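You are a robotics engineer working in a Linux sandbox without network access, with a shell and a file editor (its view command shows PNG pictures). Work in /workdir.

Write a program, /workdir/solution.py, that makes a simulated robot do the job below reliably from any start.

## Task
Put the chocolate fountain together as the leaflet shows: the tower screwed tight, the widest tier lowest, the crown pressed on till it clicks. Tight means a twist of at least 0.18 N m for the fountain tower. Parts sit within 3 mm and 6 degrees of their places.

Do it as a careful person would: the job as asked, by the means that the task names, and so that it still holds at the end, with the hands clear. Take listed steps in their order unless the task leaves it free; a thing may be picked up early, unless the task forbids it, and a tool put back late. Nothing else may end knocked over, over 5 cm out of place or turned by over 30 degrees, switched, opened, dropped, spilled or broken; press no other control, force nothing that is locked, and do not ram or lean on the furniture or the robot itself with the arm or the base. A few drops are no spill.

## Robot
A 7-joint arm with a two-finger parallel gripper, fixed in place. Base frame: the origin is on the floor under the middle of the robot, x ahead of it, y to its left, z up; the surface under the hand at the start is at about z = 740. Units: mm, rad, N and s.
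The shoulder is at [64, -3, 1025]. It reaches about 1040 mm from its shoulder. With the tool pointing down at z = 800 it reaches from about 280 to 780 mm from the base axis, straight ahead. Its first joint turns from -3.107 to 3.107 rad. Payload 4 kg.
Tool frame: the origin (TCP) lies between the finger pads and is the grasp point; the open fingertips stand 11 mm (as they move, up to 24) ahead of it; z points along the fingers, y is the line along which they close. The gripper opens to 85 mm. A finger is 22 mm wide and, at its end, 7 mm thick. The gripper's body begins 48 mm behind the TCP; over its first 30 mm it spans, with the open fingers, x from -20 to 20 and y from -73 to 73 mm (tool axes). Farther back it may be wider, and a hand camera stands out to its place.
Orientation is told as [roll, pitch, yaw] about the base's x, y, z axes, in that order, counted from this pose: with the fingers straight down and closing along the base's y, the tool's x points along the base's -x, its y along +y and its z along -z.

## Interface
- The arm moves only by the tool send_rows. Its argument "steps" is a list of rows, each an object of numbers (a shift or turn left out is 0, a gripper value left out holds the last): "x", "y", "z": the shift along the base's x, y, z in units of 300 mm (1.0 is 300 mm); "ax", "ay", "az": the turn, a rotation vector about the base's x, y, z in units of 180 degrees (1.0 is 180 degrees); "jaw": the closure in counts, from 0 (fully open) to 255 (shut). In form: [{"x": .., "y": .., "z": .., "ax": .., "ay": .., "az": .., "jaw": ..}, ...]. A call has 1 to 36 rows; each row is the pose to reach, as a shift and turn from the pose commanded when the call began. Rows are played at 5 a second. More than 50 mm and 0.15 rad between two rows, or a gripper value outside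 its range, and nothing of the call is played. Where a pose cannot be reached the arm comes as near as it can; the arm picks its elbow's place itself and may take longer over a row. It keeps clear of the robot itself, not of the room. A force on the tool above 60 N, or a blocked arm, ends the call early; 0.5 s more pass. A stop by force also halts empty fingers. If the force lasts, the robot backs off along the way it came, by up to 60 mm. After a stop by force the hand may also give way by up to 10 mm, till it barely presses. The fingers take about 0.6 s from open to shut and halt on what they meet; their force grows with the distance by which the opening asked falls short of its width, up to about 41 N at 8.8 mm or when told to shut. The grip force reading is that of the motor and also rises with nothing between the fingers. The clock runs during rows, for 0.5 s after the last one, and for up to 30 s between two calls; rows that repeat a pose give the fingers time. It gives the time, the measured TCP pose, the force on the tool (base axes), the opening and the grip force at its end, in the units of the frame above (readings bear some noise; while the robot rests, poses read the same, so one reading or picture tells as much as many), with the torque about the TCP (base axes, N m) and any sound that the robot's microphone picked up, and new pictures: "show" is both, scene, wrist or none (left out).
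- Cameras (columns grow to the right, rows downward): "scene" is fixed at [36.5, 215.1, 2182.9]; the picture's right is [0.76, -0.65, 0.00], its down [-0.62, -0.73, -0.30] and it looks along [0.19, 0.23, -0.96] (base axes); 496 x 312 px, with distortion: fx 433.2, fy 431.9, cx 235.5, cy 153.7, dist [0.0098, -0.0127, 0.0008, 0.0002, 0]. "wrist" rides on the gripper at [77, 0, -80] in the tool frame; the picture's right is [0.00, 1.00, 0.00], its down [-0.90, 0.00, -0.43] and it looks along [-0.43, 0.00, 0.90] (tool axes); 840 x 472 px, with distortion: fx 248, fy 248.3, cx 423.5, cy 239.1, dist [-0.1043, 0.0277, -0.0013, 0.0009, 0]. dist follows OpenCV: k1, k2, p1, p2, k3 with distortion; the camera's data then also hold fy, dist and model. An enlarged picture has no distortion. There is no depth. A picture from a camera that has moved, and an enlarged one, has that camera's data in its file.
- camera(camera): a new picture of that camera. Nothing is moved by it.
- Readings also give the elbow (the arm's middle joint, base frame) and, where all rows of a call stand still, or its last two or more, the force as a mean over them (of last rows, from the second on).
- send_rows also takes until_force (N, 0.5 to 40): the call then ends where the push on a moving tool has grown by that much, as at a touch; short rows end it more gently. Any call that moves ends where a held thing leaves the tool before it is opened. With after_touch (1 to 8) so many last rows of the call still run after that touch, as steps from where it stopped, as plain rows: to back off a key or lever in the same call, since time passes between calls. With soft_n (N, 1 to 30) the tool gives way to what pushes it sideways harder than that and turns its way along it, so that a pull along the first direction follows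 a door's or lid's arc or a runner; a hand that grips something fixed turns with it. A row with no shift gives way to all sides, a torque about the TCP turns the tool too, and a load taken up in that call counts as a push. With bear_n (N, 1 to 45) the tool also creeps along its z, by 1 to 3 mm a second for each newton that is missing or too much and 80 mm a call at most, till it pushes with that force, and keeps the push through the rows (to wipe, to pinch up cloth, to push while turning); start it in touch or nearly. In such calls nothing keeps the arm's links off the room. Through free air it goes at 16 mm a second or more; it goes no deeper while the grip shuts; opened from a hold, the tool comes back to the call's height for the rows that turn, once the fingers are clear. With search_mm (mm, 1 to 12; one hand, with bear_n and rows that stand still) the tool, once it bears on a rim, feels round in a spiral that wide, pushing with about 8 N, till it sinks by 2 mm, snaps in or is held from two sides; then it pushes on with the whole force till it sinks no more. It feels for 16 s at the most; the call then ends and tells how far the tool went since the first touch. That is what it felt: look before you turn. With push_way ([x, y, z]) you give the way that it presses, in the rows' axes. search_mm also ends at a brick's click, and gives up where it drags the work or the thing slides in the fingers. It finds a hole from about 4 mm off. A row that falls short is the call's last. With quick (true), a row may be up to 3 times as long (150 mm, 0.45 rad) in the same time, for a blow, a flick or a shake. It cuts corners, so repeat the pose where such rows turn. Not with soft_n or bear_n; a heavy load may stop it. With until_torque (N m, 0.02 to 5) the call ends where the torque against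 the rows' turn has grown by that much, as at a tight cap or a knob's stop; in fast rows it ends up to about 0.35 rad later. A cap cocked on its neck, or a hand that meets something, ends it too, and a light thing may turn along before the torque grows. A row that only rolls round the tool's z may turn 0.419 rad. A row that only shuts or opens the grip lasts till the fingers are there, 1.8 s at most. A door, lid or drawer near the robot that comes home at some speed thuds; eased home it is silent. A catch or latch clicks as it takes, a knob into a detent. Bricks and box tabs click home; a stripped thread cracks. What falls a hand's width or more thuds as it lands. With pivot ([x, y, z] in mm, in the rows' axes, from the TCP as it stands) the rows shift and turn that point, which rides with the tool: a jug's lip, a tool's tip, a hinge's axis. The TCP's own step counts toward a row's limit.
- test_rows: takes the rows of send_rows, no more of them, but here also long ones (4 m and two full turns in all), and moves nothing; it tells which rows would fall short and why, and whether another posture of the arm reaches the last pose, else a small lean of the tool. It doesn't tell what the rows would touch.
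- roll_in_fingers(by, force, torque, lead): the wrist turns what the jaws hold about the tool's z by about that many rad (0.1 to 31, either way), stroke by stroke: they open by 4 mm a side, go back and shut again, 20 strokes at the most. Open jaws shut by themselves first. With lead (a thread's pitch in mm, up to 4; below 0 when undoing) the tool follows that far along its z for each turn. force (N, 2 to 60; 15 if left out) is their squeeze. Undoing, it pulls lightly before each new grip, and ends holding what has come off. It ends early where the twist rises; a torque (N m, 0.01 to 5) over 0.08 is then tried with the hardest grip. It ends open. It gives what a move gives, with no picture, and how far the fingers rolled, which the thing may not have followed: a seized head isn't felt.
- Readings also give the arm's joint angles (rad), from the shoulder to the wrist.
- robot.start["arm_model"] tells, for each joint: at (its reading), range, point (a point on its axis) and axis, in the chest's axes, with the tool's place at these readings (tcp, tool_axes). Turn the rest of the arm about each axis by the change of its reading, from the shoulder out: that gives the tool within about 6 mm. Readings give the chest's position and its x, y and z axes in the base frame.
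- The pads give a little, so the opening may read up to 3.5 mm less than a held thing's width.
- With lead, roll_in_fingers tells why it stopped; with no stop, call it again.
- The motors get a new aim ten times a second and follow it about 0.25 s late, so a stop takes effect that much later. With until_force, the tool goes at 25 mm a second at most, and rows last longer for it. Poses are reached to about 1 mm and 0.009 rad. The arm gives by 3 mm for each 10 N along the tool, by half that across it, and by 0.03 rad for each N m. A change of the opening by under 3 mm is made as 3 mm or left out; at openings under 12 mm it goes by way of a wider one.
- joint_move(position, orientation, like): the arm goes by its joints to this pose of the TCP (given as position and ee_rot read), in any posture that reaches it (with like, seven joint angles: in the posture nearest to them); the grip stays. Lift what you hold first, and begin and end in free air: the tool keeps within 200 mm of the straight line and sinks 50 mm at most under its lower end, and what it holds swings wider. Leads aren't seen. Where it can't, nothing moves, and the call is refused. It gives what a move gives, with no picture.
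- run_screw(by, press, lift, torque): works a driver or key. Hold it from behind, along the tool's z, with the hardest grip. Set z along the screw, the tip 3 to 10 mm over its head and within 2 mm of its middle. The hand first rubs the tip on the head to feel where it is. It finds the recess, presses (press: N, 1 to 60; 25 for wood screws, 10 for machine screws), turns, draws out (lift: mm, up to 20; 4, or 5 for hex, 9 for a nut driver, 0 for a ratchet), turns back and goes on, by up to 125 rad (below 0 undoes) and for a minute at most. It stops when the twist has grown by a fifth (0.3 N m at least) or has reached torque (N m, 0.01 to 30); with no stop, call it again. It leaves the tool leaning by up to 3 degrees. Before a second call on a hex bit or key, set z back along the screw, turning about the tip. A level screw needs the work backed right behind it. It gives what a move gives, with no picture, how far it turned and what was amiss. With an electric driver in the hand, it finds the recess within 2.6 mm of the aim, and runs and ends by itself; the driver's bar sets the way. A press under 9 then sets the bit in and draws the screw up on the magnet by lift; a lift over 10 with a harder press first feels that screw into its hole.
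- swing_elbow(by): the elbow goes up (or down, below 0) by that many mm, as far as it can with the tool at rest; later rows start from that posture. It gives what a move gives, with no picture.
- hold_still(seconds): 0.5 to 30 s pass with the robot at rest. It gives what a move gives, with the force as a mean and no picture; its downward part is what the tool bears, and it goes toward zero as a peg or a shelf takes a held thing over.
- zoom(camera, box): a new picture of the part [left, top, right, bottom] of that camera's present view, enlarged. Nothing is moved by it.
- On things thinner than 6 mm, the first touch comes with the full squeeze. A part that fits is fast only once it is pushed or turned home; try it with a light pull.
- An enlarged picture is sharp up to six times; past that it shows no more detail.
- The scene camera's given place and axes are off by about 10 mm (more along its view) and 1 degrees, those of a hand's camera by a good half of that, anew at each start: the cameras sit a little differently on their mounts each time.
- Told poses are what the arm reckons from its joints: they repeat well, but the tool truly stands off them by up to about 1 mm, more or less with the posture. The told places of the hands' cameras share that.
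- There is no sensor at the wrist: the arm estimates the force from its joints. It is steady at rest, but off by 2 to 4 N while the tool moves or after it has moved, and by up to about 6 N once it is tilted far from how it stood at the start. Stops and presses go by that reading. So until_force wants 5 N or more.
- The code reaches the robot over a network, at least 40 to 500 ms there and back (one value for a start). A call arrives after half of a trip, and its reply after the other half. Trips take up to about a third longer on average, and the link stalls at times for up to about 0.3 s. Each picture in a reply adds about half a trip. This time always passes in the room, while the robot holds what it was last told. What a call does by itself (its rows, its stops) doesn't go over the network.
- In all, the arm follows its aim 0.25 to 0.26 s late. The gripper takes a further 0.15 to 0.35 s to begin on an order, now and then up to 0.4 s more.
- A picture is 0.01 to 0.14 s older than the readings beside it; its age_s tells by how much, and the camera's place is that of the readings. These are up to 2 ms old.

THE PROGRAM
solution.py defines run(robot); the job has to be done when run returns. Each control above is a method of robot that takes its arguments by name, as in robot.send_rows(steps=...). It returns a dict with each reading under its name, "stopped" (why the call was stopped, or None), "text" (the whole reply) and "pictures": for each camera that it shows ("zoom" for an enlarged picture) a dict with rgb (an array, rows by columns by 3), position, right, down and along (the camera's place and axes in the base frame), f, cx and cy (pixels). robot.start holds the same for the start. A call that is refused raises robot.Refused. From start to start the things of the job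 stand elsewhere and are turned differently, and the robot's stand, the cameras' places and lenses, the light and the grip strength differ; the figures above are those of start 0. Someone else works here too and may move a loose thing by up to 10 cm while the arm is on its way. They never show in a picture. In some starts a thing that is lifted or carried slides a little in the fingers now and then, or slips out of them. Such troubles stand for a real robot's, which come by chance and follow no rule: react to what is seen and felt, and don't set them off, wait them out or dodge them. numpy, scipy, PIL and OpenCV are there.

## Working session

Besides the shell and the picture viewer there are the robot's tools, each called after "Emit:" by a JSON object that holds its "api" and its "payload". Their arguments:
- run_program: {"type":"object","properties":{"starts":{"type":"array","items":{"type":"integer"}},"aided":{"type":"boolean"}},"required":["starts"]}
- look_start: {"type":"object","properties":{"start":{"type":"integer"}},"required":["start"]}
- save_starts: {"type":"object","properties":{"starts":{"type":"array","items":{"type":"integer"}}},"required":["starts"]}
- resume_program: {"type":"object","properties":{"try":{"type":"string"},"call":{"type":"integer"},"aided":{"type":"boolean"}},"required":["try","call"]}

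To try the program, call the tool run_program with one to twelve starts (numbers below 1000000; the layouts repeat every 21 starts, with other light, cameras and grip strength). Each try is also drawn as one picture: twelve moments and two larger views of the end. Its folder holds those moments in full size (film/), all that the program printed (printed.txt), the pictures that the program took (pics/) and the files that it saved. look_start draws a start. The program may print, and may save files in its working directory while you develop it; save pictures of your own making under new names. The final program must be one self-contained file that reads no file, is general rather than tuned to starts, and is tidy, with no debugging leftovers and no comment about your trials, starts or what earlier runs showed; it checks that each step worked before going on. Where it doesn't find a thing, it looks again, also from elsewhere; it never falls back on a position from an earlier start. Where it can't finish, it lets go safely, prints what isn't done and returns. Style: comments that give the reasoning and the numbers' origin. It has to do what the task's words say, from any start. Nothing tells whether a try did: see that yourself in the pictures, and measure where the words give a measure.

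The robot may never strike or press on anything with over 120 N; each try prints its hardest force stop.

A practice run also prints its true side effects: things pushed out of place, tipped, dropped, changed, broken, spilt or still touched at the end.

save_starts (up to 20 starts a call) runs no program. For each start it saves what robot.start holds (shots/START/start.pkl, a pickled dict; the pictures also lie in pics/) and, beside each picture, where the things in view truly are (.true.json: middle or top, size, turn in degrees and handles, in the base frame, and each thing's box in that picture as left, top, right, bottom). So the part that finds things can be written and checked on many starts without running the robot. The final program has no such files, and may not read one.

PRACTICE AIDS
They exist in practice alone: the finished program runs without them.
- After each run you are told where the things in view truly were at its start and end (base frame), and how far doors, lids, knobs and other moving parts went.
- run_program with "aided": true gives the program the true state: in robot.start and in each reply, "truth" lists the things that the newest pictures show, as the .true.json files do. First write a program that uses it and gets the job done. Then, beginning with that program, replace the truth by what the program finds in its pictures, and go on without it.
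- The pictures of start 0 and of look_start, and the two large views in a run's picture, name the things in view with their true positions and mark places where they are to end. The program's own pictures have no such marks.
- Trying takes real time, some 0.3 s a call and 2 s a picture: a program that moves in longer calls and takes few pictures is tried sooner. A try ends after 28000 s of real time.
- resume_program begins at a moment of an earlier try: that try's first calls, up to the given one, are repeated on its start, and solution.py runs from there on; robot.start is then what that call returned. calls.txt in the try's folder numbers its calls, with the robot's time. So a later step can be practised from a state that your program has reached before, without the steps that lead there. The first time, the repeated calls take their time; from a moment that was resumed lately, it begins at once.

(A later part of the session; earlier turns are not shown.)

```bash
cd /workdir; cat src/70_job.py | head -250
```

```text
# --------------------------------------------------------------------------------- the job

# height: of the part's foot over the motor's; guide: what it is threaded onto or into;
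# tilts: the grips that leave room for the hand there (degrees between fingers and axis).
Step = namedtuple('Step', 'shape height guide tilts')
TOWER_FOOT, THREAD, PITCH = 94.5, 9.5, 3.0      # screwed home, the tower stands on the ring
ABOVE, BESIDE = (0, 15, -15, 30, -30, 45, 60), (60, 68, 76)
ANY_TILT = ABOVE + (-45, 75)
STEPS = [Step(BOWL, 85.0, MOTOR, None), Step(RING, 88.5, MOTOR, ABOVE),
         Step(TOWER, TOWER_FOOT + THREAD, MOTOR, (60, 75, 90, 45, 105, 0)),
         Step(AUGER, 108.0, TOWER, (0, 15, -15, -30, 75, 90))]      # between these, the camera would look along it
for k, tier in enumerate(TIERS):     # a collar and a sleeve take up 40 mm of the tower between them
    if k:
        STEPS.append(Step(SLEEVE, TOWER_FOOT + 18 + 40 * k, TOWER, BESIDE))
    STEPS.append(Step(tier, TOWER_FOOT + 58 + 40 * k - tier.height, TOWER, BESIDE + ((45, 30, 15, 0) if k == 3 else ())))
STEPS.append(Step(CROWN, TOWER_FOOT + 181, TOWER, ABOVE))
TURNING_GRIP = Grip(Body(TOWER, UP * (TOWER.height - 12), -UP), 33.6, 0)      # from above, along the tower

TOUCH = 7.0       # N; the force reading is off by up to 4 N while the arm moves
TIGHT = 0.3       # N m; well over the 0.18 asked for, and under the 0.45 at which the motor turns along
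SEATED = 3.5      # mm; a part that has caught on something stands higher than this
TRIES = 12        # for one part, before the job is given up


class Job:
    def __init__(self, robot):
        self.arm = Arm(robot)
        self.planner = Planner(self.arm)
        self.scout = Scout(self.planner)
        self.steps = list(STEPS)
        self.sure = False           # whether the planner's picture of the table can be trusted
        self.grip = None            # how the present part lies in the fingers
        self.way_out = None         # the free pose from which the hand went in among things

    def seat(self, step):
        """Where the part is to sit, and from how far above that it is lowered."""
        motor = self.planner.built[0]
        seat = Body(step.shape, motor.at(step.height), UP)
        return seat, max(body.top[2] for body in self.planner.built) + 22 - seat.foot[2]

    # ---- picking up

    def free_spots(self, shape, but=None):
        """The few places on the board where the part would rest with the most room round it, each with
        the height to lower it from.  The auger stands only in its cup; the tower may also lie."""
        planner, board, spots = self.planner, self.planner.bench.board, []
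        if shape is AUGER:
            return [(Body(AUGER, board.point(*FIXTURES[HOLDER]), UP), HOLDER.height + 20)]
        places = board.point(*np.meshgrid(np.arange(-300, 301, 30), np.arange(-120, 121, 30))).reshape(-1, 3)
        out = np.linalg.norm((places - self.arm.shoulder)[:, :2], axis=1)
        for axis in [UP] + [unit(side * board.axes[0] - 0.032 * UP) for side in (1, -1) if shape is TOWER]:
            spine = places + np.linspace(-0.5, 0.5, 5)[:, None, None] * shape.height * axis
            room = np.min([np.linalg.norm((spine - body.at(h))[..., :2], axis=-1) - body.shape.radius
                           for body in planner.things(but) for h in np.linspace(0, body.shape.height, 5)], (0, 1))
            free = np.minimum(room, -board.beyond(spine).max((0, 2))) > shape.radius + 10
            # The arm is freest some 600 mm from its shoulder.
            merit = np.where(free, np.minimum(room, shape.radius + 70) - 0.1 * np.abs(out - 600), -np.inf)
            for _ in range(3):
                if np.isfinite(merit.max()):
                    spots.append((planner.bench.rest(shape, places[merit.argmax()], axis), 50.0))
                    merit[np.linalg.norm(places - places[merit.argmax()], axis=1) < 100] = -np.inf
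        return spots

    def fetch(self, step):
        """Picks up the part with a grip that also serves at its seat.  Where there is none, the part
        is moved to a free spot instead; and if it is hemmed in, one of its neighbours is."""
        planner, shape = self.planner, step.shape
        bodies = planner.perched or [body for body in planner.loose if body.shape is shape]
        if not bodies:
            raise Trouble('the %s is not to be seen' % shape.name)
        if planner.perched and shape is TOWER:
            self.unscrew(bodies[0])
            return self.lift(30)
        if self.pick_up(bodies, step.tilts, [self.seat(step)]):
            return
        gaps = [min(body.distance(other.skin()).min() for body in bodies) for other in planner.loose]
        neighbours = [[planner.loose[i]] for i in np.argsort(gaps) if gaps[i] < 45 and planner.loose[i].shape is not shape]
        for movers in [bodies] + neighbours:
            if self.pick_up(movers, ANY_TILT):
                return self.set_down()
        self.scout.misses += bodies
        raise Trouble('there is no room to grip the %s' % shape.name)

    def pick_up(self, bodies, tilts, seats=None):
        """Lifts the handiest of the like bodies, with a grip that serves at one of the seats or else
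        at a free spot.  Tells whether there was such a grip."""
        planner, shape, choices = self.planner, bodies[0].shape, []
        grips = list(wall_grips() if shape is BOWL else round_grips(shape, tilts))
        for body in bodies:
            cost, choice = planner.choose_grip(body, grips, seats or self.free_spots(shape, body))
            choices.append((cost + 5 * repeats(body, self.scout.misses), choice, body))
        cost, choice, body = min(choices, key=lambda c: c[0])
        if choice is None:
            return False
        log('grip', shape.name, bool(seats), cost, 'tilt', np.degrees(np.arctan2(choice[0].held.axis[0], -choice[0].held.axis[2])), choice[0].held.foot, 'open', choice[1])  # DEV
        # High enough to come out of the auger's cup, or off the stack if it has caught there.
        height = 60 if shape.height > 100 else 35
        if bodies is planner.perched:
            height = max(other.top[2] for other in planner.built) + 22 - body.foot[2]
        self.take(body, *choice)
        self.lift(max(height, 25))
        return True

    def take(self, body, grip, opening, plan):
        """Looks at the part twice on the way in, and shuts the fingers on it."""
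        arm, planner, misses, first = self.arm, self.planner, self.scout.misses, body
        # True parts match by 0.65 and more from so close, false finds by less than 0.5.
        least = 0.5 if repeats(body, misses) else 0.56
        misses.append(body)
        arm.set_gap(opening)
        planner.go(plan)
        views, others = [], planner.things(body)
        for distance in (22, 0):
            views.append(arm.look(body.skin(), 14))
            seen = best_fit(body, views, others, slack=(4, 4, 2), lean=0.05)
            log('  seen', show(seen.body), 'moved', seen.body.middle - body.middle, seen.match, seen.marks, seen.shown)  # DEV
            dbg('take', views[-1:], [seen.body], others)  # DEV
            if seen.match < least:
                raise Trouble('the %s is no longer where it was' % body.shape.name)
            planner.replace(body, seen.body)
            body = seen.body
            R = turn_onto(first.axis, body.axis) @ plan.R
            p = body.foot - R @ grip.held.foot
            if distance:
                if (np.linalg.norm(p - plan.p + STAND_OFF * way_in(plan.R)) > 3
                        and planner.plan_pick(body, grip, opening, poses=(p[None], R[None])).cost == np.inf):
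                    misses.pop()
                    raise Moved('the %s has moved' % body.shape.name)
                self.way_out = arm.p, arm.R
            if not self.feel_toward(p + distance * way_in(R), R, 10 if distance else 3, 3):
                planner.bumps.append((p, R))
                misses.pop()
                raise Trouble('the fingers met something on their way to the %s' % body.shape.name)
        arm.set_gap(0)
        log('  gap', arm.gap, arm.reply['grip_force'], arm.reply['wrist_force'])  # DEV
        self.grip = grip._replace(held=body.seen_from(arm.p, arm.R))
        planner.replace(body)
        self.check_held()
        misses.pop()

    def feel_toward(self, p, R, stride, within):
        """Goes toward the pose till something is felt, and tells whether it came that near.  The
        force estimate jumps where a joint changes its direction, so a touch counts if it is felt twice."""
        arm, last = self.arm, np.inf
        while True:
            stopped = arm.line(p, R, stride=stride, until_force=TOUCH)
            left = np.linalg.norm(arm.p - p)
            if stopped: log('  touch', arm.reply['stopped'][:40], arm.p - p, arm.reply['wrist_force'], arm.reply['torque'])  # DEV
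            if not stopped or left < within:
                return True
            if left > last - 2 or 'force' not in arm.reply['stopped']:
                return False
            last, stride = left, min(stride, 2)

    def lift(self, height):
        self.arm.line(self.arm.p + self.planner.plan_lift(height, self.grip.held), stride=12)
        log('  lifted', self.arm.p - self.way_out[0] + STAND_OFF * way_in(self.arm.R))  # DEV
        self.check_held()
        self.way_out = None

    def holds(self):
        """The pads give, so the opening reads up to 3.5 mm short."""
        return self.grip is not None and max(self.grip.width - 6, 1.5) < self.arm.gap < self.grip.width + 4

    def check_held(self):
        if not self.holds():
            raise Trouble('the %s is not in the fingers' % self.grip.held.shape.name)

    def measure_held(self, least=0.3):
        """The part settles, and may slide or swivel between the pads, but it stays midway between
        them.  Gives how far its foot has strayed since it was last measured."""
        arm, built = self.arm, self.planner.built
        self.check_held()
        view = arm.look(self.grip.held.moved(arm.p, arm.R).skin(), 12)
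        body = self.grip.held.moved(arm.p, arm.R)
        seen = best_fit(body, [view], built, slack=(3, 2, 3), lean=(0.03, 0.08, 0.03), axes=arm.R)
        if seen.match < 0.6:
            wider = best_fit(body, [view], built, slack=(9, 2, 9), lean=(0.05, 0.3, 0.05), axes=arm.R, tries=40)
            log('  wider', seen.match, wider.match)  # DEV
            seen = wider if wider.match > seen.match + 0.08 else seen
        # What the picture doesn't tell would drift from look to look; so a new place has to match better.
        still = fit(body, [view], built, slack=(0.01,) * 3, lean=1e-4)
        seen = still if still.match > seen.match - 0.02 else seen
        held = seen.body.seen_from(arm.p, arm.R)
        log('  held', held.foot - self.grip.held.foot, np.degrees(np.cross(self.grip.held.axis, held.axis)), 'y', held.middle[1], held.axis[1], seen.match, seen.marks)  # DEV
        dbg('held', [view], [seen.body], self.planner.built)  # DEV
        if seen.match < least:
            raise Trouble('the %s lies askew in the fingers' % body.shape.name)
        self.grip = self.grip._replace(held=held)
        return np.linalg.norm(seen.body.foot - body.foot)

    # ---- putting on

    def pose_for(self, seat):
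        """The pose nearest to the present one at which the held part would sit there."""
        R = turn_onto(self.arm.R @ self.grip.held.axis, seat.axis) @ self.arm.R
        return seat.foot - R @ self.grip.held.foot, R

    def carry_to(self, seats, shorts=(3,), least=0.3):
        """Takes the part to rise mm over the handiest of the seats (body, rise), and gives that one.
        shorts: how far above its seat the hand may meet something, the lesser preferred."""
        planner = self.planner
        if not seats:
            raise NoWay('there is no free place on the board')
        self.measure_held(least)
        for _ in range(3):
            plans = [(planner.plan_place(*seat, self.grip, self.arm.q, short), seat, short) for seat in seats for short in shorts]
            plan, seat, _ = min(plans, key=lambda p: p[0].cost + p[2])
            planner.go(plan, self.grip.held)
            if self.measure_held(least) < 5:
                break
        return seat

    def lower(self, p, R, height):
        """Down to the pose and on till something is felt; slowly where the part meets its guide
        and its seat, as a stop takes a quarter of a second."""
        for above, stride, within in ((max(height - 38, 14), 2, 0), (14, 5, 0), (-6, 1.5, 6 + SEATED)):
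            if self.arm.p[2] - p[2] > above + 2 and not self.feel_toward(p + above * UP, R, stride, within):
                break
        log('  down', (self.arm.reply['stopped'] or 'NO TOUCH')[:30], self.arm.p - p)  # DEV

    def let_go(self):
        """Opens and draws back; gives the part as it was left."""
        arm = self.arm
        body = self.grip.held.moved(arm.p, arm.R)
        arm.set_gap(min(self.grip.width + 14, 85))
        arm.line(arm.p - 45 * arm.R[:, 2], stride=12)
        self.grip = self.way_out = None
        return body

    def set_down(self):
        """Stands the held part on a free spot of the board, even if it is not well seen in the fingers."""
        spot, rise = self.carry_to(self.free_spots(self.grip.held.shape), shorts=(3, 15), least=0)
        p, R = self.pose_for(spot)
        self.way_out = p + rise * UP, R
        self.lower(p, R, rise)
        self.check_held()
        body = self.let_go()
        self.planner.loose.append(self.planner.bench.rest(body.shape, body.middle, spot.axis))

    def sight_guide(self, step):
        """Measures where the stud or the tower stands, and comes back."""
        arm, planner = self.arm, self.planner
        guide = next(body for body in planner.built if body.shape is step.guide)
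        rest = [body for body in planner.built if body is not guide]
        home = Plan(0, arm.p, arm.R, arm.q)
        views = self.scout.sight(guide, rest, self.grip.held)
        seen = best_fit(guide, views, rest, slack=(3, 3, 1.5), lean=0.005)
```

```bash
cd /workdir; cat src/70_job.py | tail -n +251; cat my/devtail.py
```

```text
        log('  guide', seen.body.top - guide.top, seen.match, seen.marks)  # DEV
        dbg('guide', views, [seen.body], rest)  # DEV
        if seen.match < 0.35:
            raise Trouble('the motor is no longer where it was')
        planner.shift_stack(seen.body.top - guide.top)
        planner.go(home, self.grip.held)

    def put_on(self, step):
        """Threads the held part onto its guide.  It is let go only once it is felt to touch at its
        seat's height; if it catches higher up, it is lifted, measured anew and then felt in."""
        arm = self.arm
        self.carry_to([self.seat(step)])
        self.sight_guide(step)
        seat, rise = self.seat(step)
        # The ring is snug on the stud and wedges if it is pushed; let go, it slides down by itself.
        play = 13 if step.shape is RING else SEATED
        arm.heard = ''
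        for attempt in range(3):
            self.measure_held()
            p, R = self.pose_for(seat)
            self.way_out = p + rise * UP, R
            arm.line(p + (rise - 8) * UP, R, stride=4)
            truth(self, step.shape)  # DEV
            self.lower(p, R, rise)
            if attempt and arm.p[2] - p[2] > play and self.holds():
                arm.rows([(arm.p, arm.R)] * 5, bear_n=9, search_mm=4, push_way=[0, 0, -1])
                log('  search', arm.reply['stopped'], arm.p - p)  # DEV
                self.lower(np.r_[arm.p[:2], p[2]], arm.R, arm.p[2] - p[2])
            self.check_held()
            if step.shape is not AUGER:         # which the tower hides by now
                self.measure_held()
            off = self.grip.held.moved(arm.p, arm.R).foot - seat.foot
            log('  part off', off, 'tilt', np.degrees(angle(arm.R @ self.grip.held.axis, UP)))  # DEV
            if -SEATED - 1 < off[2] < play and np.hypot(*off[:2]) < 5:
                if step.shape is CROWN:
                    self.press_home()
                self.planner.perched = [self.let_go()]
                return
            truth(self, step.shape)  # DEV
            arm.line(self.way_out[0] * UP + arm.p * (1 - UP), stride=5)
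        raise Trouble('the %s does not go down to its seat' % step.shape.name)

    def press_home(self):
        """Each further mm adds 3 N.  The crown clicks under 10 N, and slides in the fingers from 25."""
        arm = self.arm
        for _ in range(7):
            if 'snap' in arm.heard or 'click' in arm.heard:
                return
            arm.rows([(arm.p - 1.2 * UP, arm.R)] * 3)
            log('  press', arm.reply['wrist_force'], arm.heard)  # DEV
        raise Trouble('the crown does not click')

    def screw_home(self, tower):
        """The tower stands on its thread's start; it is taken anew from above and turned till it is tight."""
        arm, tight = self.arm, False
        self.take(tower, TURNING_GRIP, 60, self.planner.plan_pick(tower, TURNING_GRIP, 60))
        for _ in range(5):          # the thread takes some 20 rad
            arm.note(arm.robot.roll_in_fingers(by=10, force=25, torque=TIGHT, lead=PITCH))
            log('  rolled', arm.reply['fingers rolled'], arm.reply['stopped'], arm.p)  # DEV
            tight = 'torque' in (arm.reply['stopped'] or '')
            if tight:
                break
        self.planner.perched = [self.let_go()]
        if not tight:
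            raise Trouble('the tower does not get tight')

    def unscrew(self, tower):
        """A tower that has jammed on its thread is turned back till it comes off in the fingers."""
        arm = self.arm
        self.take(tower, TURNING_GRIP, 60, self.planner.plan_pick(tower, TURNING_GRIP, 60))
        for _ in range(4):
            arm.note(arm.robot.roll_in_fingers(by=-10, force=25, torque=0.42, lead=-PITCH))
            log('  unrolled', arm.reply['fingers rolled'], arm.reply['stopped'], arm.p, arm.gap)  # DEV
            if self.holds():
                return arm.set_gap(0)
        self.planner.perched = [self.let_go()]
        raise Trouble('the tower does not come off its thread')

    def find_on_stack(self, step, views, least):
        """Looks for the part on the stack's axis, at its seat or caught higher up, and notes it as perched."""
        planner, (seat, rise) = self.planner, self.seat(step)
        seen = best_fit(seat, views, planner.built, slack=(1.5, 1.5, 5), lean=0.03, tries=8)
        if seen.match < least:
            fits = [fit(seat._replace(foot=seat.foot + h * UP), views, planner.built, (3, 3, 3), 0.08)
                    for h in np.arange(-THREAD, rise - 15, 4)]
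            # The collars and the tower's own rims match a sleeve at many heights, so this asks for more.
            seen, least = max(fits, key=lambda f: f.merit), 0.72 if step.shape is SLEEVE else 0.55
        log('  on stack', seen.body.foot - seat.foot, np.degrees(angle(seen.body.axis, UP)), seen.match, seen.marks, seen.shown)  # DEV
        dbg('check', views, [seen.body], planner.built)  # DEV
        truth(self, step.shape)  # DEV
        if seen.match >= least:
            planner.perched = [seen.body]
        return seen.match >= least

    def confirm(self, step):
        """Ticks off the perched part if it sits as it should, and tells so; the tower is screwed home first."""
        planner, seat = self.planner, self.seat(step)[0]
        if step.shape is TOWER and planner.perched[0].foot[2] < seat.foot[2] + SEATED:
            self.screw_home(planner.perched[0])
            seat = seat._replace(foot=seat.foot - THREAD * UP)
            if not self.find_on_stack(step._replace(height=TOWER_FOOT), self.scout.sight(seat, planner.built), 0.5):
                raise Trouble('the tower is not to be seen on the motor')
        if abs(planner.perched[0].foot[2] - seat.foot[2]) < SEATED and (step.shape is not CROWN or 'snap' in self.arm.heard):
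            planner.perched = []
            planner.built.append(seat)
            self.steps.pop(0)
        return not planner.perched

    # ---- the whole

    def advance(self, step):
        if self.grip is None:
            self.fetch(step)
        elif self.grip.held.shape is not step.shape:
            self.set_down()
        if self.grip is None:
            return
        self.put_on(step)
        # It is looked at from where the hand is and, if that leaves doubt, from two sides.
        seat = self.seat(step)[0]
        if not (self.find_on_stack(step, [self.arm.look(seat.skin(), 14)], 0.45) and self.confirm(step)
                or self.find_on_stack(step, self.scout.sight(seat, self.planner.built), 0.6) and self.confirm(step)):
            raise Trouble('the %s is not seen to sit right' % step.shape.name)

    def back_off(self):
        """Out from among things by the way that the hand came, with the fingers open unless they hold.
        A part that has left them is taken to stand right below, till it is found again."""
        arm, planner = self.arm, self.planner
        if self.grip is not None and not self.holds():
            lost, seat = self.grip.held.moved(arm.p, arm.R), self.seat(self.steps[0])[0]
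            if lost.shape is seat.shape and np.hypot(*(lost.foot - seat.foot)[:2]) < 30:
                planner.perched = [seat]
            else:
                planner.loose.append(planner.bench.rest(lost.shape, lost.middle, lost.axis))
                self.scout.misses.append(planner.loose[-1])
            arm.set_gap(min(max(self.grip.width, arm.gap) + 14, 85))
            self.grip = None
        pose, self.way_out = self.way_out, None
        if pose is not None:
            arm.line(*pose, stride=6, until_force=20)

    def take_stock(self, tries):
        """At the start and after a setback nothing is taken for granted: the stack and the parts
        are looked for, from further places and with less doubt while any is missing."""
        planner, scout, step = self.planner, self.scout, self.steps[0]
        if not planner.built:
            scout.get_bearings()
        if self.grip is not None:
            scout.find_stack(scout.sweep(SURVEY_ROUNDS[0], self.grip.held))
            if tries > 2:
                self.set_down()
            return
        self.arm.set_gap(85)
        views, wanted = [], [later.shape for later in self.steps]
        for places, least in zip(SURVEY_ROUNDS, (0.45, 0.42, 0.37)):
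            views += scout.sweep(places)
            missing = scout.find_parts(views, wanted, least)
            if places is SURVEY_ROUNDS[0]:
                if (step.shape in missing and tries > 1
                        and self.find_on_stack(step, scout.sight(self.seat(step)[0], planner.built), 0.72)):
                    missing.remove(step.shape)
                    wanted.remove(step.shape)
                else:
                    planner.perched = []
            if not missing:
                break
        if planner.perched:
            self.confirm(step)

    def run(self):
        tries = 0
        while self.steps and tries < TRIES:
            step, left, tries = self.steps[0], len(self.steps), tries + 1
            try:
                if not self.sure:
                    checkpoint(self, step.shape.name)  # DEV
                    self.back_off()
                    self.take_stock(tries)
                    self.sure = True
                if len(self.steps) == left:
                    checkpoint(self, step.shape.name)  # DEV
                    self.advance(step)
            except (Trouble, self.arm.robot.Refused) as trouble:
                print('Setback: %s.' % trouble)
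                truth(self, None)  # DEV
                self.sure = self.sure and isinstance(trouble, Moved)
            tries = tries if len(self.steps) == left else 0
        self.finish()

    def finish(self):
        """Leaves nothing in the fingers and the hand clear, and tells what is not done."""
        for _ in range(3):
            try:
                self.back_off()
                if self.planner.surveyed:
                    self.scout.sweep(SURVEY_ROUNDS[0][:1], self.grip and self.grip.held)
                if self.grip is None:
                    break
                self.set_down()
            except (Trouble, self.arm.robot.Refused) as trouble:
                print('Could not draw back: %s.' % trouble)
        checkpoint(self, 'end')  # DEV
        print('Not done: ' + ', '.join(step.shape.name for step in self.steps) if self.steps else 'The fountain is together.')


def run(robot):
    Job(robot).run()

# ---- development helpers
np.set_printoptions(precision=2,suppress=True,linewidth=170)
import time as _time
_T0=_time.time(); _N=[0]
import builtins as _b
_LOG=open('log.txt','a')
def print(*a,**k):
    _b.print(*a,file=_LOG,flush=True)
    if str(a[0]).startswith(('Setback','Not done','The fountain','Could not')): _b.print(*a)
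def log(*a): print(*[np.round(x,2) if isinstance(x,(float,np.floating,np.ndarray)) else x for x in a])
def show(b): return '%s foot %s tilt %.1f az %.0f'%(b.shape.name,b.foot.round(1),np.degrees(angle(b.axis,UP)),np.degrees(np.arctan2(b.axis[1],b.axis[0])))
def dbg(name,views,bodies,others=()):
    import pickle,os
    os.makedirs('dbg',exist_ok=True)
    _N[0]+=1
    for k,view in enumerate(views):
        im=view.rgb.copy()
        for b in bodies:
            _,uv,_,_=view.edges_of(b,[o for o in list(bodies)+list(others) if o is not b],96)
            for q in uv: cv2.circle(im,tuple(np.round(q*16).astype(int)),12,(0,255,0),-1,cv2.LINE_AA,4)
        cv2.imwrite('dbg/%03d_%s%d.jpg'%(_N[0],name,k),im[...,::-1])
    pk=lambda b:None if b is None else (b.shape.name,b.foot,b.axis)
    pickle.dump(dict(views=[dict(pic=dict(rgb=cv2.imencode('.png',v.rgb)[1],position=v.told_eye,right=v.told_axes[0],down=v.told_axes[1],along=v.told_axes[2],f=v.f,cx=v.centre[0],cy=v.centre[1]),tool=v.tool,gap=v.gap,mount=v.mount.copy(),held=pk(v.held)) for v in views],bodies=[pk(b) for b in bodies],others=[pk(b) for b in others]),open('dbg/%03d_%s.pkl'%(_N[0],name),'wb'))
    print('    [dbg %03d %s]'%(_N[0],name))
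def truth(job,shape):
    if 'truth' not in job.arm.robot.start: return
    T=job.arm.robot.camera(camera='wrist').get('truth',[])
    for t in T:
        if shape is None or shape.name in t['name'] and (shape.name!='wide tier' or t['name']=='wide tier') or 'motor' in t['name']: print('  TRUTH',t['name'],t['centre'],t['foot_top_z'],'tilt',t['tilt'],'yaw',t['yaw'])
def sound(arm): return [l for l in arm.reply['text'].splitlines() if any(w in l for w in ('sound','heard','click','thud'))]
import pickle as _pk
class Counter:
    def __init__(s,robot,n=0): s._r=robot; s.n=n; s.start=robot.start; s.Refused=robot.Refused
    def __getattr__(s,k):
        f=getattr(s._r,k)
        def g(**kw):
            s.n+=1; return f(**kw)
        return g
def _names():
    d={k:v for k,v in globals().items() if isinstance(v,(type,Shape)) and k not in('tier','Rotation')}
    d.update({'T%d'%i:t for i,t in enumerate(TIERS)}); return d
def checkpoint(job,name):
    ids={id(v):k for k,v in _names().items()}
    class P(_pk.Pickler):
        def persistent_id(s,o): return 'ROBOT' if isinstance(o,Counter) else ids.get(id(o))
    n=job.arm.robot.n
    with open('state_%03d.pkl'%n,'wb') as f: P(f).dump(job)
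    print('== checkpoint',n,name,'t=%.0f'%job.arm.reply.get('clock',0),'real %.0f'%(_time.time()-_T0))
def restore(robot,path):
    N=_names(); N['ROBOT']=Counter(robot,int(path[-7:-4]))
    class U(_pk.Unpickler):
        def persistent_load(s,k): return N[k]
    job=U(open(path,'rb')).load()
    if not hasattr(job,'sure'): job.sure=job._sure; job.planner.bumps=[]; job.steps=STEPS[-len(job.steps):]
    return job
_run=run
def run(robot): _run(Counter(robot))
```

```bash
cd /workdir; for s in 2 3; do echo "=== $s"; grep -n -B12 -A28 "Setback" runs/031_start$s/log.txt | grep -v "dbg" | cut -c1-190 | head -130; done
```

```text
=== 2
80-  part off [ 0.24 -0.7  11.56] tilt 15.63
81-  on stack [ 0.05  0.18 11.72] 3.0 0.85 0.83 0.9
83-  TRUTH fountain motor [291.0, 476.0, 806.0] [752.0, 860.0] tilt 0 yaw -131.0
84-  TRUTH sealing ring [291.0, 477.0, 856.0] [841.0, 870.0] tilt 21 yaw -56.0
85-  vantage 19.71 0.26 0.0 86
86-  vantage -20.42 -0.11 0.0 86
87-  on stack [-0.13  0.15 11.3 ] 4.1 0.82 0.76 0.88
89-  TRUTH fountain motor [291.0, 476.0, 806.0] [752.0, 860.0] tilt 0 yaw -131.0
90-  TRUTH sealing ring [291.0, 477.0, 856.0] [841.0, 870.0] tilt 21 yaw -56.0
91:Setback: the sealing ring is not seen to sit right.
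92-  TRUTH fountain motor [291.0, 476.0, 806.0] [752.0, 860.0] tilt 0 yaw -131.0
93-  TRUTH fountain bowl [290.0, 477.0, 858.0] [837.0, 879.0] tilt 0 yaw -23.0
94-  TRUTH sealing ring [291.0, 477.0, 856.0] [841.0, 870.0] tilt 21 yaw -56.0
95-  TRUTH spiral auger [570.0, 418.0, 853.0] [752.0, 954.0] tilt 0 yaw -45.0
96-  TRUTH widest tier [134.0, 562.0, 770.0] [752.0, 788.0] tilt 0 yaw -45.0
97-  TRUTH spacer sleeve [462.0, 144.0, 763.0] [752.0, 774.0] tilt 0 yaw -138.0
98-  TRUTH wide tier [582.0, 224.0, 769.0] [752.0, 786.0] tilt 0 yaw 59.0
99-  TRUTH spacer sleeve [688.0, 396.0, 758.0] [737.0, 780.0] tilt 23 yaw -171.0
100-  TRUTH narrow tier [-51.0, 679.0, 766.0] [739.0, 793.0] tilt 11 yaw -40.0
101-  TRUTH spacer sleeve [441.0, 532.0, 763.0] [752.0, 774.0] tilt 0 yaw -76.0
102-  TRUTH narrowest tier [708.0, 293.0, 763.0] [739.0, 786.0] tilt 13 yaw 53.0
103-  TRUTH fountain tower [361.0, 579.0, 772.0] [738.0, 806.0] tilt 92 yaw -91.0
104-  TRUTH fountain crown [413.0, 277.0, 766.0] [752.0, 780.0] tilt 0 yaw -179.0
105-  TRUTH fountain board [323.0, 503.0, 766.0] [740.0, 792.0] tilt 0 yaw -45.0
106-  TRUTH fountain leaflet [430.0, 852.0, 873.0] [740.0, 1005.0] tilt 0 yaw -39.0
107-== checkpoint 110 sealing ring t=205 real 298
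108-stack 0.54 0.78 [ 0.06  1.94 -0.57]
109-missing ['sealing ring']
111-  vantage 19.97 -0.3 0.0 88
112-  vantage -20.05 0.06 0.01 88
113-  on stack [ 1.18 -1.62 11.18] 20.29 0.9 0.97 0.87
115-  TRUTH fountain motor [291.0, 476.0, 806.0] [752.0, 860.0] tilt 0 yaw -131.0
116-  TRUTH sealing ring [291.0, 477.0, 856.0] [841.0, 870.0] tilt 21 yaw -56.0
117-== checkpoint 126 sealing ring t=226 real 316
118-grip sealing ring True 1.23 tilt -15.0 [ 2.71  0.   20.18] open 66
119-  seen sealing ring foot [290.4 476.5 852.5] tilt 20.9 az 91 moved [-0.39  1.35  0.84] 0.95 0.98 0.84
--
139-  down stopped in row 4: the force on [ 0.12 -0.2   4.29]
140-  held [ 0. -0.  0.] [-0. -0.  0.] y -0.76 0.0 0.97 1.0
142-  part off [-0.01  0.31  3.94] tilt 0.14
143-  on stack [-0.24 -0.    0.24] 0.27 0.98 1.0 0.73
145-  TRUTH fountain motor [291.0, 476.0, 806.0] [752.0, 860.0] tilt 0 yaw -131.0
146-  TRUTH sealing ring [290.0, 476.0, 844.0] [841.0, 847.0] tilt 0 yaw -71.0
147-== checkpoint 155 tower t=267 real 364
148-grip tower True 6.16 tilt 75.0 [-57.96   0.    27.44] open 52
149-  seen tower foot [457.9 582.2 774.2] tilt 91.3 az -178 moved [ 1.41 -9.07  0.44] 0.82 0.79 0.84
151:Setback: the tower has moved.
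152-  TRUTH fountain motor [291.0, 476.0, 806.0] [752.0, 860.0] tilt 0 yaw -131.0
153-  TRUTH fountain bowl [290.0, 477.0, 858.0] [837.0, 879.0] tilt 0 yaw -23.0
154-  TRUTH sealing ring [290.0, 476.0, 844.0] [841.0, 847.0] tilt 0 yaw -71.0
155-  TRUTH spiral auger [570.0, 418.0, 853.0] [752.0, 954.0] tilt 0 yaw -45.0
156-  TRUTH widest tier [134.0, 562.0, 770.0] [752.0, 788.0] tilt 0 yaw -45.0
157-  TRUTH spacer sleeve [462.0, 144.0, 763.0] [752.0, 774.0] tilt 0 yaw -138.0
158-  TRUTH wide tier [582.0, 224.0, 769.0] [752.0, 786.0] tilt 0 yaw 59.0
159-  TRUTH spacer sleeve [688.0, 396.0, 758.0] [737.0, 780.0] tilt 23 yaw -171.0
160-  TRUTH narrow tier [-51.0, 679.0, 766.0] [739.0, 793.0] tilt 11 yaw -40.0
161-  TRUTH spacer sleeve [441.0, 532.0, 763.0] [752.0, 774.0] tilt 0 yaw -76.0
162-  TRUTH narrowest tier [708.0, 293.0, 763.0] [739.0, 786.0] tilt 13 yaw 53.0
163-  TRUTH fountain tower [361.0, 579.0, 772.0] [738.0, 806.0] tilt 92 yaw -91.0
164-  TRUTH fountain crown [413.0, 277.0, 766.0] [752.0, 780.0] tilt 0 yaw -179.0
165-  TRUTH fountain board [323.0, 503.0, 766.0] [740.0, 792.0] tilt 0 yaw -45.0
166-  TRUTH fountain leaflet [430.0, 852.0, 873.0] [740.0, 1005.0] tilt 0 yaw -39.0
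167-== checkpoint 164 tower t=290 real 380
168-grip spacer sleeve False 3.07 tilt 0.0 [ 0.    0.   28.46] open 60
169-  seen spacer sleeve foot [439.5 531.1 751.4] tilt 0.7 az 82 moved [-0.58 -7.84 -0.03] 0.82 0.89 0.97
171-  seen spacer sleeve foot [439.4 530.7 751.3] tilt 1.2 az 78 moved [-0.09 -0.26 -0.1 ] 0.8 0.88 0.97
173-  gap 41.3 41.7 [-1.3, 1.2, 0.5]
174-  lifted [ 1.69 -7.25 37.15]
175-  held [-0.42 -1.27 -0.86] [-0.3  -0.96  0.01] y -0.76 -0.01 0.75 0.71
177-  route 1 [0.57 0.25 0.01 0.31 0.03 0.58 0.02]
178-  held [ 0. -0.  0.] [-0. -0.  0.] y -0.76 -0.01 0.74 0.68
--
279-  TRUTH fountain motor [291.0, 476.0, 806.0] [752.0, 860.0] tilt 0 yaw -132.0
280-  TRUTH spiral auger [291.0, 476.0, 961.0] [860.0, 1062.0] tilt 0 yaw -34.0
281-== checkpoint 295 widest tier t=655 real 710
282-grip widest tier True 2.56 tilt 68.0 [-34.14   0.    24.41] open 62.4
283-  seen widest tier foot [135.1 562.4 750.5] tilt 0.7 az -153 moved [ 1.08  0.06 -1.72] 0.94 0.96 0.71
285-  seen widest tier foot [135.1 562.3 750.2] tilt 0.9 az -157 moved [-0.02 -0.04 -0.32] 0.91 0.94 0.71
287-  gap 43.9 41.6 [-1.4, 1.3, 2.3]
288-  NOTE 679.1 None stopped in row 3: the held thing left the tool; the commanded pose is now the measured one [125.4 557.9 826.2] 30.7
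289-  lifted [ 0.4  -1.45 33.28]
290:Setback: the widest tier is not in the fingers.
291-  TRUTH fountain motor [291.0, 476.0, 806.0] [752.0, 860.0] tilt 0 yaw -132.0
292-  TRUTH fountain bowl [291.0, 477.0, 858.0] [837.0, 879.0] tilt 0 yaw -23.0
293-  TRUTH sealing ring [290.0, 476.0, 844.0] [841.0, 847.0] tilt 0 yaw -71.0
294-  TRUTH spiral auger [291.0, 476.0, 961.0] [860.0, 1062.0] tilt 0 yaw -34.0
295-  TRUTH widest tier [133.0, 562.0, 770.0] [752.0, 788.0] tilt 0 yaw -47.0
296-  TRUTH spacer sleeve [462.0, 144.0, 763.0] [752.0, 774.0] tilt 0 yaw -138.0
297-  TRUTH wide tier [582.0, 224.0, 769.0] [752.0, 786.0] tilt 0 yaw 59.0
298-  TRUTH spacer sleeve [688.0, 396.0, 758.0] [737.0, 780.0] tilt 23 yaw -171.0
299-  TRUTH narrow tier [-53.0, 678.0, 765.0] [737.0, 794.0] tilt 12 yaw -39.0
300-  TRUTH spacer sleeve [91.0, 695.0, 763.0] [752.0, 774.0] tilt 0 yaw -51.0
301-  TRUTH narrowest tier [708.0, 293.0, 762.0] [739.0, 786.0] tilt 13 yaw 53.0
302-  TRUTH fountain tower [291.0, 476.0, 943.0] [847.0, 1040.0] tilt 0 yaw 126.0
303-  TRUTH fountain crown [413.0, 277.0, 766.0] [752.0, 780.0] tilt 0 yaw -179.0
304-  TRUTH fountain board [323.0, 503.0, 766.0] [740.0, 792.0] tilt 0 yaw -45.0
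305-  TRUTH fountain leaflet [430.0, 852.0, 873.0] [740.0, 1005.0] tilt 0 yaw -39.0
306-== checkpoint 308 widest tier t=679 real 729
307-stack 0.54 0.71 [-0.95  0.53 -0.47]
308-  found widest tier foot [132.3 562.  752.3] tilt 0.6 az -146 0.81
309-missing []
311-== checkpoint 326 widest tier t=710 real 749
312-grip widest tier True 7.35 tilt 68.0 [-34.14   0.    24.41] open 62.4
313-  seen widest tier foot [133.2 562.3 750.4] tilt 0.7 az -155 moved [ 0.84  0.23 -1.99] 0.92 0.85 0.72
315-  seen widest tier foot [133.4 562.3 750.2] tilt 0.8 az -156 moved [ 0.23 -0.02 -0.16] 0.92 0.92 0.71
317-  gap 43.9 41.7 [-2.3, 1.9, 2.5]
318-  lifted [ 0.81 -0.83 33.07]
=== 3
73-  down stopped in row 4: the force on [ 0.44 -0.61  4.89]
74-  held [ 0.56 -0.09 -0.97] [-1.18  5.04 -0.54] y -0.36 -0.04 0.97 0.97
76-  part off [-0.2  -0.03  5.4 ] tilt 5.66
77-  on stack [-0.12  0.56 -0.25] 0.27 0.98 1.0 0.7
79-  TRUTH fountain motor [283.0, 304.0, 806.0] [752.0, 860.0] tilt 0 yaw 136.0
80-  TRUTH sealing ring [283.0, 305.0, 844.0] [841.0, 847.0] tilt 0 yaw -39.0
81-== checkpoint 104 tower t=186 real 261
82-grip tower True 3.17 tilt 75.0 [-72.44   0.    31.32] open 52
83-  seen tower foot [429.2 459.5 775.8] tilt 91.9 az -159 moved [  6.63 -17.69   0.34] 0.89 0.84 0.81
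85:Setback: the tower has moved.
86-  TRUTH fountain motor [283.0, 304.0, 806.0] [752.0, 860.0] tilt 0 yaw 136.0
87-  TRUTH fountain bowl [283.0, 304.0, 858.0] [837.0, 879.0] tilt 0 yaw -5.0
88-  TRUTH sealing ring [283.0, 305.0, 844.0] [841.0, 847.0] tilt 0 yaw -39.0
89-  TRUTH spiral auger [605.0, 310.0, 853.0] [752.0, 954.0] tilt 0 yaw -45.0
90-  TRUTH widest tier [169.0, 453.0, 770.0] [752.0, 788.0] tilt 0 yaw -45.0
91-  TRUTH spacer sleeve [698.0, 150.0, 758.0] [737.0, 780.0] tilt 23 yaw 98.0
92-  TRUTH wide tier [460.0, 250.0, 769.0] [752.0, 786.0] tilt 0 yaw -126.0
93-  TRUTH spacer sleeve [405.0, 407.0, 763.0] [752.0, 774.0] tilt 0 yaw 2.0
94-  TRUTH narrow tier [50.0, 547.0, 768.0] [752.0, 784.0] tilt 0 yaw -45.0
95-  TRUTH spacer sleeve [758.0, 241.0, 758.0] [738.0, 779.0] tilt 24 yaw 34.0
96-  TRUTH narrowest tier [535.0, 120.0, 767.0] [752.0, 782.0] tilt 0 yaw 141.0
97-  TRUTH fountain tower [338.0, 426.0, 772.0] [737.0, 808.0] tilt 92 yaw -70.0
98-  TRUTH fountain crown [629.0, 192.0, 766.0] [752.0, 780.0] tilt 0 yaw 129.0
99-  TRUTH fountain board [358.0, 395.0, 766.0] [740.0, 792.0] tilt 0 yaw -45.0
100-  TRUTH fountain leaflet [478.0, 726.0, 873.0] [740.0, 1005.0] tilt 0 yaw -51.0
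101-== checkpoint 110 tower t=198 real 276
102-grip tower True 4.01 tilt 75.0 [-57.96   0.    32.44] open 52
103-  seen tower foot [428.9 459.4 776.1] tilt 92.1 az -159 moved [-0.31 -0.16  0.05] 0.87 0.83 0.82
105-  seen tower foot [429.1 459.3 776.2] tilt 92.1 az -159 moved [ 0.18 -0.05  0.06] 0.87 0.82 0.82
107-  gap 32.8 37.8 [2.1, 1.2, -0.7]
108-  lifted [-0.53 28.96 62.75]
109-  held [-0.24 -1.16  0.67] [ 0.04 -1.05  0.15] y -0.5 0.0 0.83 0.8
111-  route 2 [1.18 1.   0.03 0.82 1.44 0.67 0.7 ]
112-  held [-1.07  0.23  0.75] [-0.02 -0.17 -0.07] y -0.39 0.0 0.84 0.89
--
175-  TRUTH fountain motor [283.0, 304.0, 806.0] [752.0, 860.0] tilt 0 yaw 136.0
176-  TRUTH spiral auger [282.0, 303.0, 961.0] [860.0, 1062.0] tilt 0 yaw -12.0
177-== checkpoint 193 widest tier t=418 real 492
178-grip widest tier True 3.12 tilt 60.0 [-32.5    0.    29.38] open 62.4
179-  seen widest tier foot [169.4 452.6 750.8] tilt 0.3 az 7 moved [ 0.21 -2.16 -1.53] 0.8 0.84 0.8
181-  seen widest tier foot [169.1 452.6 750.6] tilt 0.5 az 2 moved [-0.2  -0.02 -0.18] 0.83 0.84 0.8
183-  gap 44.0 37.3 [-1.9, 0.1, 1.9]
184-  NOTE 439.1 None stopped in row 3: the held thing left the tool; the commanded pose is now the measured one [179.3 453.7 829.5] 33.3
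185-  lifted [ 1.14 -1.34 35.38]
186:Setback: the widest tier is not in the fingers.
187-  TRUTH fountain motor [283.0, 304.0, 806.0] [752.0, 860.0] tilt 0 yaw 136.0
188-  TRUTH fountain bowl [284.0, 305.0, 858.0] [837.0, 879.0] tilt 0 yaw -6.0
189-  TRUTH sealing ring [283.0, 305.0, 844.0] [841.0, 847.0] tilt 0 yaw -39.0
190-  TRUTH spiral auger [282.0, 303.0, 961.0] [860.0, 1062.0] tilt 0 yaw -12.0
191-  TRUTH widest tier [169.0, 451.0, 770.0] [752.0, 788.0] tilt 0 yaw -42.0
192-  TRUTH spacer sleeve [698.0, 150.0, 758.0] [737.0, 780.0] tilt 23 yaw 98.0
193-  TRUTH wide tier [460.0, 250.0, 769.0] [752.0, 786.0] tilt 0 yaw -126.0
194-  TRUTH spacer sleeve [405.0, 407.0, 763.0] [752.0, 774.0] tilt 0 yaw 2.0
195-  TRUTH narrow tier [50.0, 547.0, 768.0] [752.0, 784.0] tilt 0 yaw -45.0
196-  TRUTH spacer sleeve [758.0, 241.0, 758.0] [738.0, 778.0] tilt 23 yaw 34.0
197-  TRUTH narrowest tier [535.0, 120.0, 767.0] [752.0, 782.0] tilt 0 yaw 141.0
198-  TRUTH fountain tower [283.0, 304.0, 943.0] [847.0, 1040.0] tilt 0 yaw -121.0
199-  TRUTH fountain crown [629.0, 192.0, 766.0] [752.0, 780.0] tilt 0 yaw 129.0
200-  TRUTH fountain board [358.0, 395.0, 766.0] [740.0, 792.0] tilt 0 yaw -45.0
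201-  TRUTH fountain leaflet [478.0, 726.0, 873.0] [740.0, 1005.0] tilt 0 yaw -51.0
202-== checkpoint 205 widest tier t=439 real 510
203-stack 0.49 0.79 [ 0.19  0.78 -0.42]
204-  found widest tier foot [169.1 452.3 751.9] tilt 0.7 az 85 0.61
205-missing []
207-== checkpoint 220 widest tier t=465 real 529
208-grip widest tier True 8.43 tilt 60.0 [-32.5    0.    29.38] open 62.4
209-  seen widest tier foot [169.2 450.5 750.9] tilt 0.3 az 40 moved [ 0.17 -1.96 -1.04] 0.82 0.8 0.8
211-  seen widest tier foot [169.  450.6 750.5] tilt 0.4 az 22 moved [-0.14  0.03 -0.36] 0.83 0.81 0.8
213-  gap 44.0 37.5 [-1.6, 0.6, 2.6]
214-  lifted [ 1.89 -2.73 35.12]
--
343-grip narrow tier True 1.43 tilt 60.0 [-29.03   0.    27.38] open 62.4
344-  seen narrow tier foot [ 50.9 546.7 750.7] tilt 0.2 az 68 moved [ 0.29 -0.98  1.53] 0.76 0.61 1.0
346-  seen narrow tier foot [ 50.8 546.9 750.9] tilt 0.3 az -30 moved [-0.1   0.11  0.16] 0.79 0.63 1.0
348-  gap 44.0 37.7 [-2.2, 0.8, 2.9]
349-  lifted [ 1.37 -2.81 36.94]
350-  held [ 0.81 -1.01 -0.42] [ 0.18 -0.18  0.31] y -0.33 0.0 0.89 0.9
352-  route 1 [0.81 0.89 0.09 0.37 0.04 0.63 0.55]
353-  NOTE 750.7 thud the held thing left the tool; the commanded pose is now the measured one [ 221.9  480.7 1000.2] 0.0
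354-  SWING [ 0.63  0.68 -0.05  1.46 -0.92  1.58  2.25] [ 0.68  0.75 -0.08  1.45 -0.91  1.51  2.28] the held thing left the tool; the commanded pose is now the measured one
355:Setback: the arm fell short on its way (the held thing left the tool; the commanded pose is now the measured one).
356-  TRUTH fountain motor [283.0, 304.0, 806.0] [752.0, 860.0] tilt 0 yaw 136.0
357-  TRUTH fountain bowl [284.0, 305.0, 858.0] [837.0, 879.0] tilt 0 yaw -6.0
358-  TRUTH sealing ring [283.0, 305.0, 844.0] [841.0, 847.0] tilt 0 yaw -39.0
359-  TRUTH spiral auger [282.0, 303.0, 961.0] [860.0, 1062.0] tilt 0 yaw -12.0
360-  TRUTH widest tier [282.0, 304.0, 887.0] [869.0, 905.0] tilt 0 yaw -100.0
361-  TRUTH spacer sleeve [283.0, 304.0, 956.0] [945.0, 967.0] tilt 0 yaw -87.0
362-  TRUTH wide tier [283.0, 305.0, 928.0] [911.0, 945.0] tilt 0 yaw -83.0
363-  TRUTH spacer sleeve [282.0, 304.0, 916.0] [905.0, 927.0] tilt 0 yaw -3.0
364-  TRUTH narrow tier [203.0, 497.0, 768.0] [752.0, 784.0] tilt 0 yaw -76.0
365-  TRUTH spacer sleeve [758.0, 241.0, 758.0] [738.0, 778.0] tilt 23 yaw 34.0
366-  TRUTH narrowest tier [535.0, 120.0, 767.0] [752.0, 782.0] tilt 0 yaw 141.0
367-  TRUTH fountain tower [283.0, 304.0, 943.0] [847.0, 1040.0] tilt 0 yaw -121.0
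368-  TRUTH fountain crown [629.0, 192.0, 766.0] [752.0, 780.0] tilt 0 yaw 129.0
369-  TRUTH fountain board [358.0, 395.0, 766.0] [740.0, 792.0] tilt 0 yaw -45.0
370-  TRUTH fountain leaflet [478.0, 726.0, 873.0] [740.0, 1005.0] tilt 0 yaw -51.0
371-== checkpoint 382 narrow tier t=751 real 787
372-stack 0.32 0.7 [-0.24  0.95 -0.63]
373-  found narrow tier foot [203.5 498.6 752.2] tilt 0.8 az -6 0.53
374-missing []
376-== checkpoint 396 narrow tier t=773 real 807
377-grip narrow tier True 2.31 tilt 60.0 [-29.03   0.    27.38] open 62.4
378-  seen narrow tier foot [204.3 497.  751.3] tilt 0.2 az -11 moved [ 0.62 -1.56 -0.98] 0.87 0.79 1.0
380-  seen narrow tier foot [204.2 496.9 751.1] tilt 0.2 az -8 moved [-0.03 -0.06 -0.13] 0.85 0.79 1.0
382-  gap 44.0 37.8 [-3.4, 0.1, 2.8]
383-  lifted [ 0.66 -1.7  34.2 ]
```

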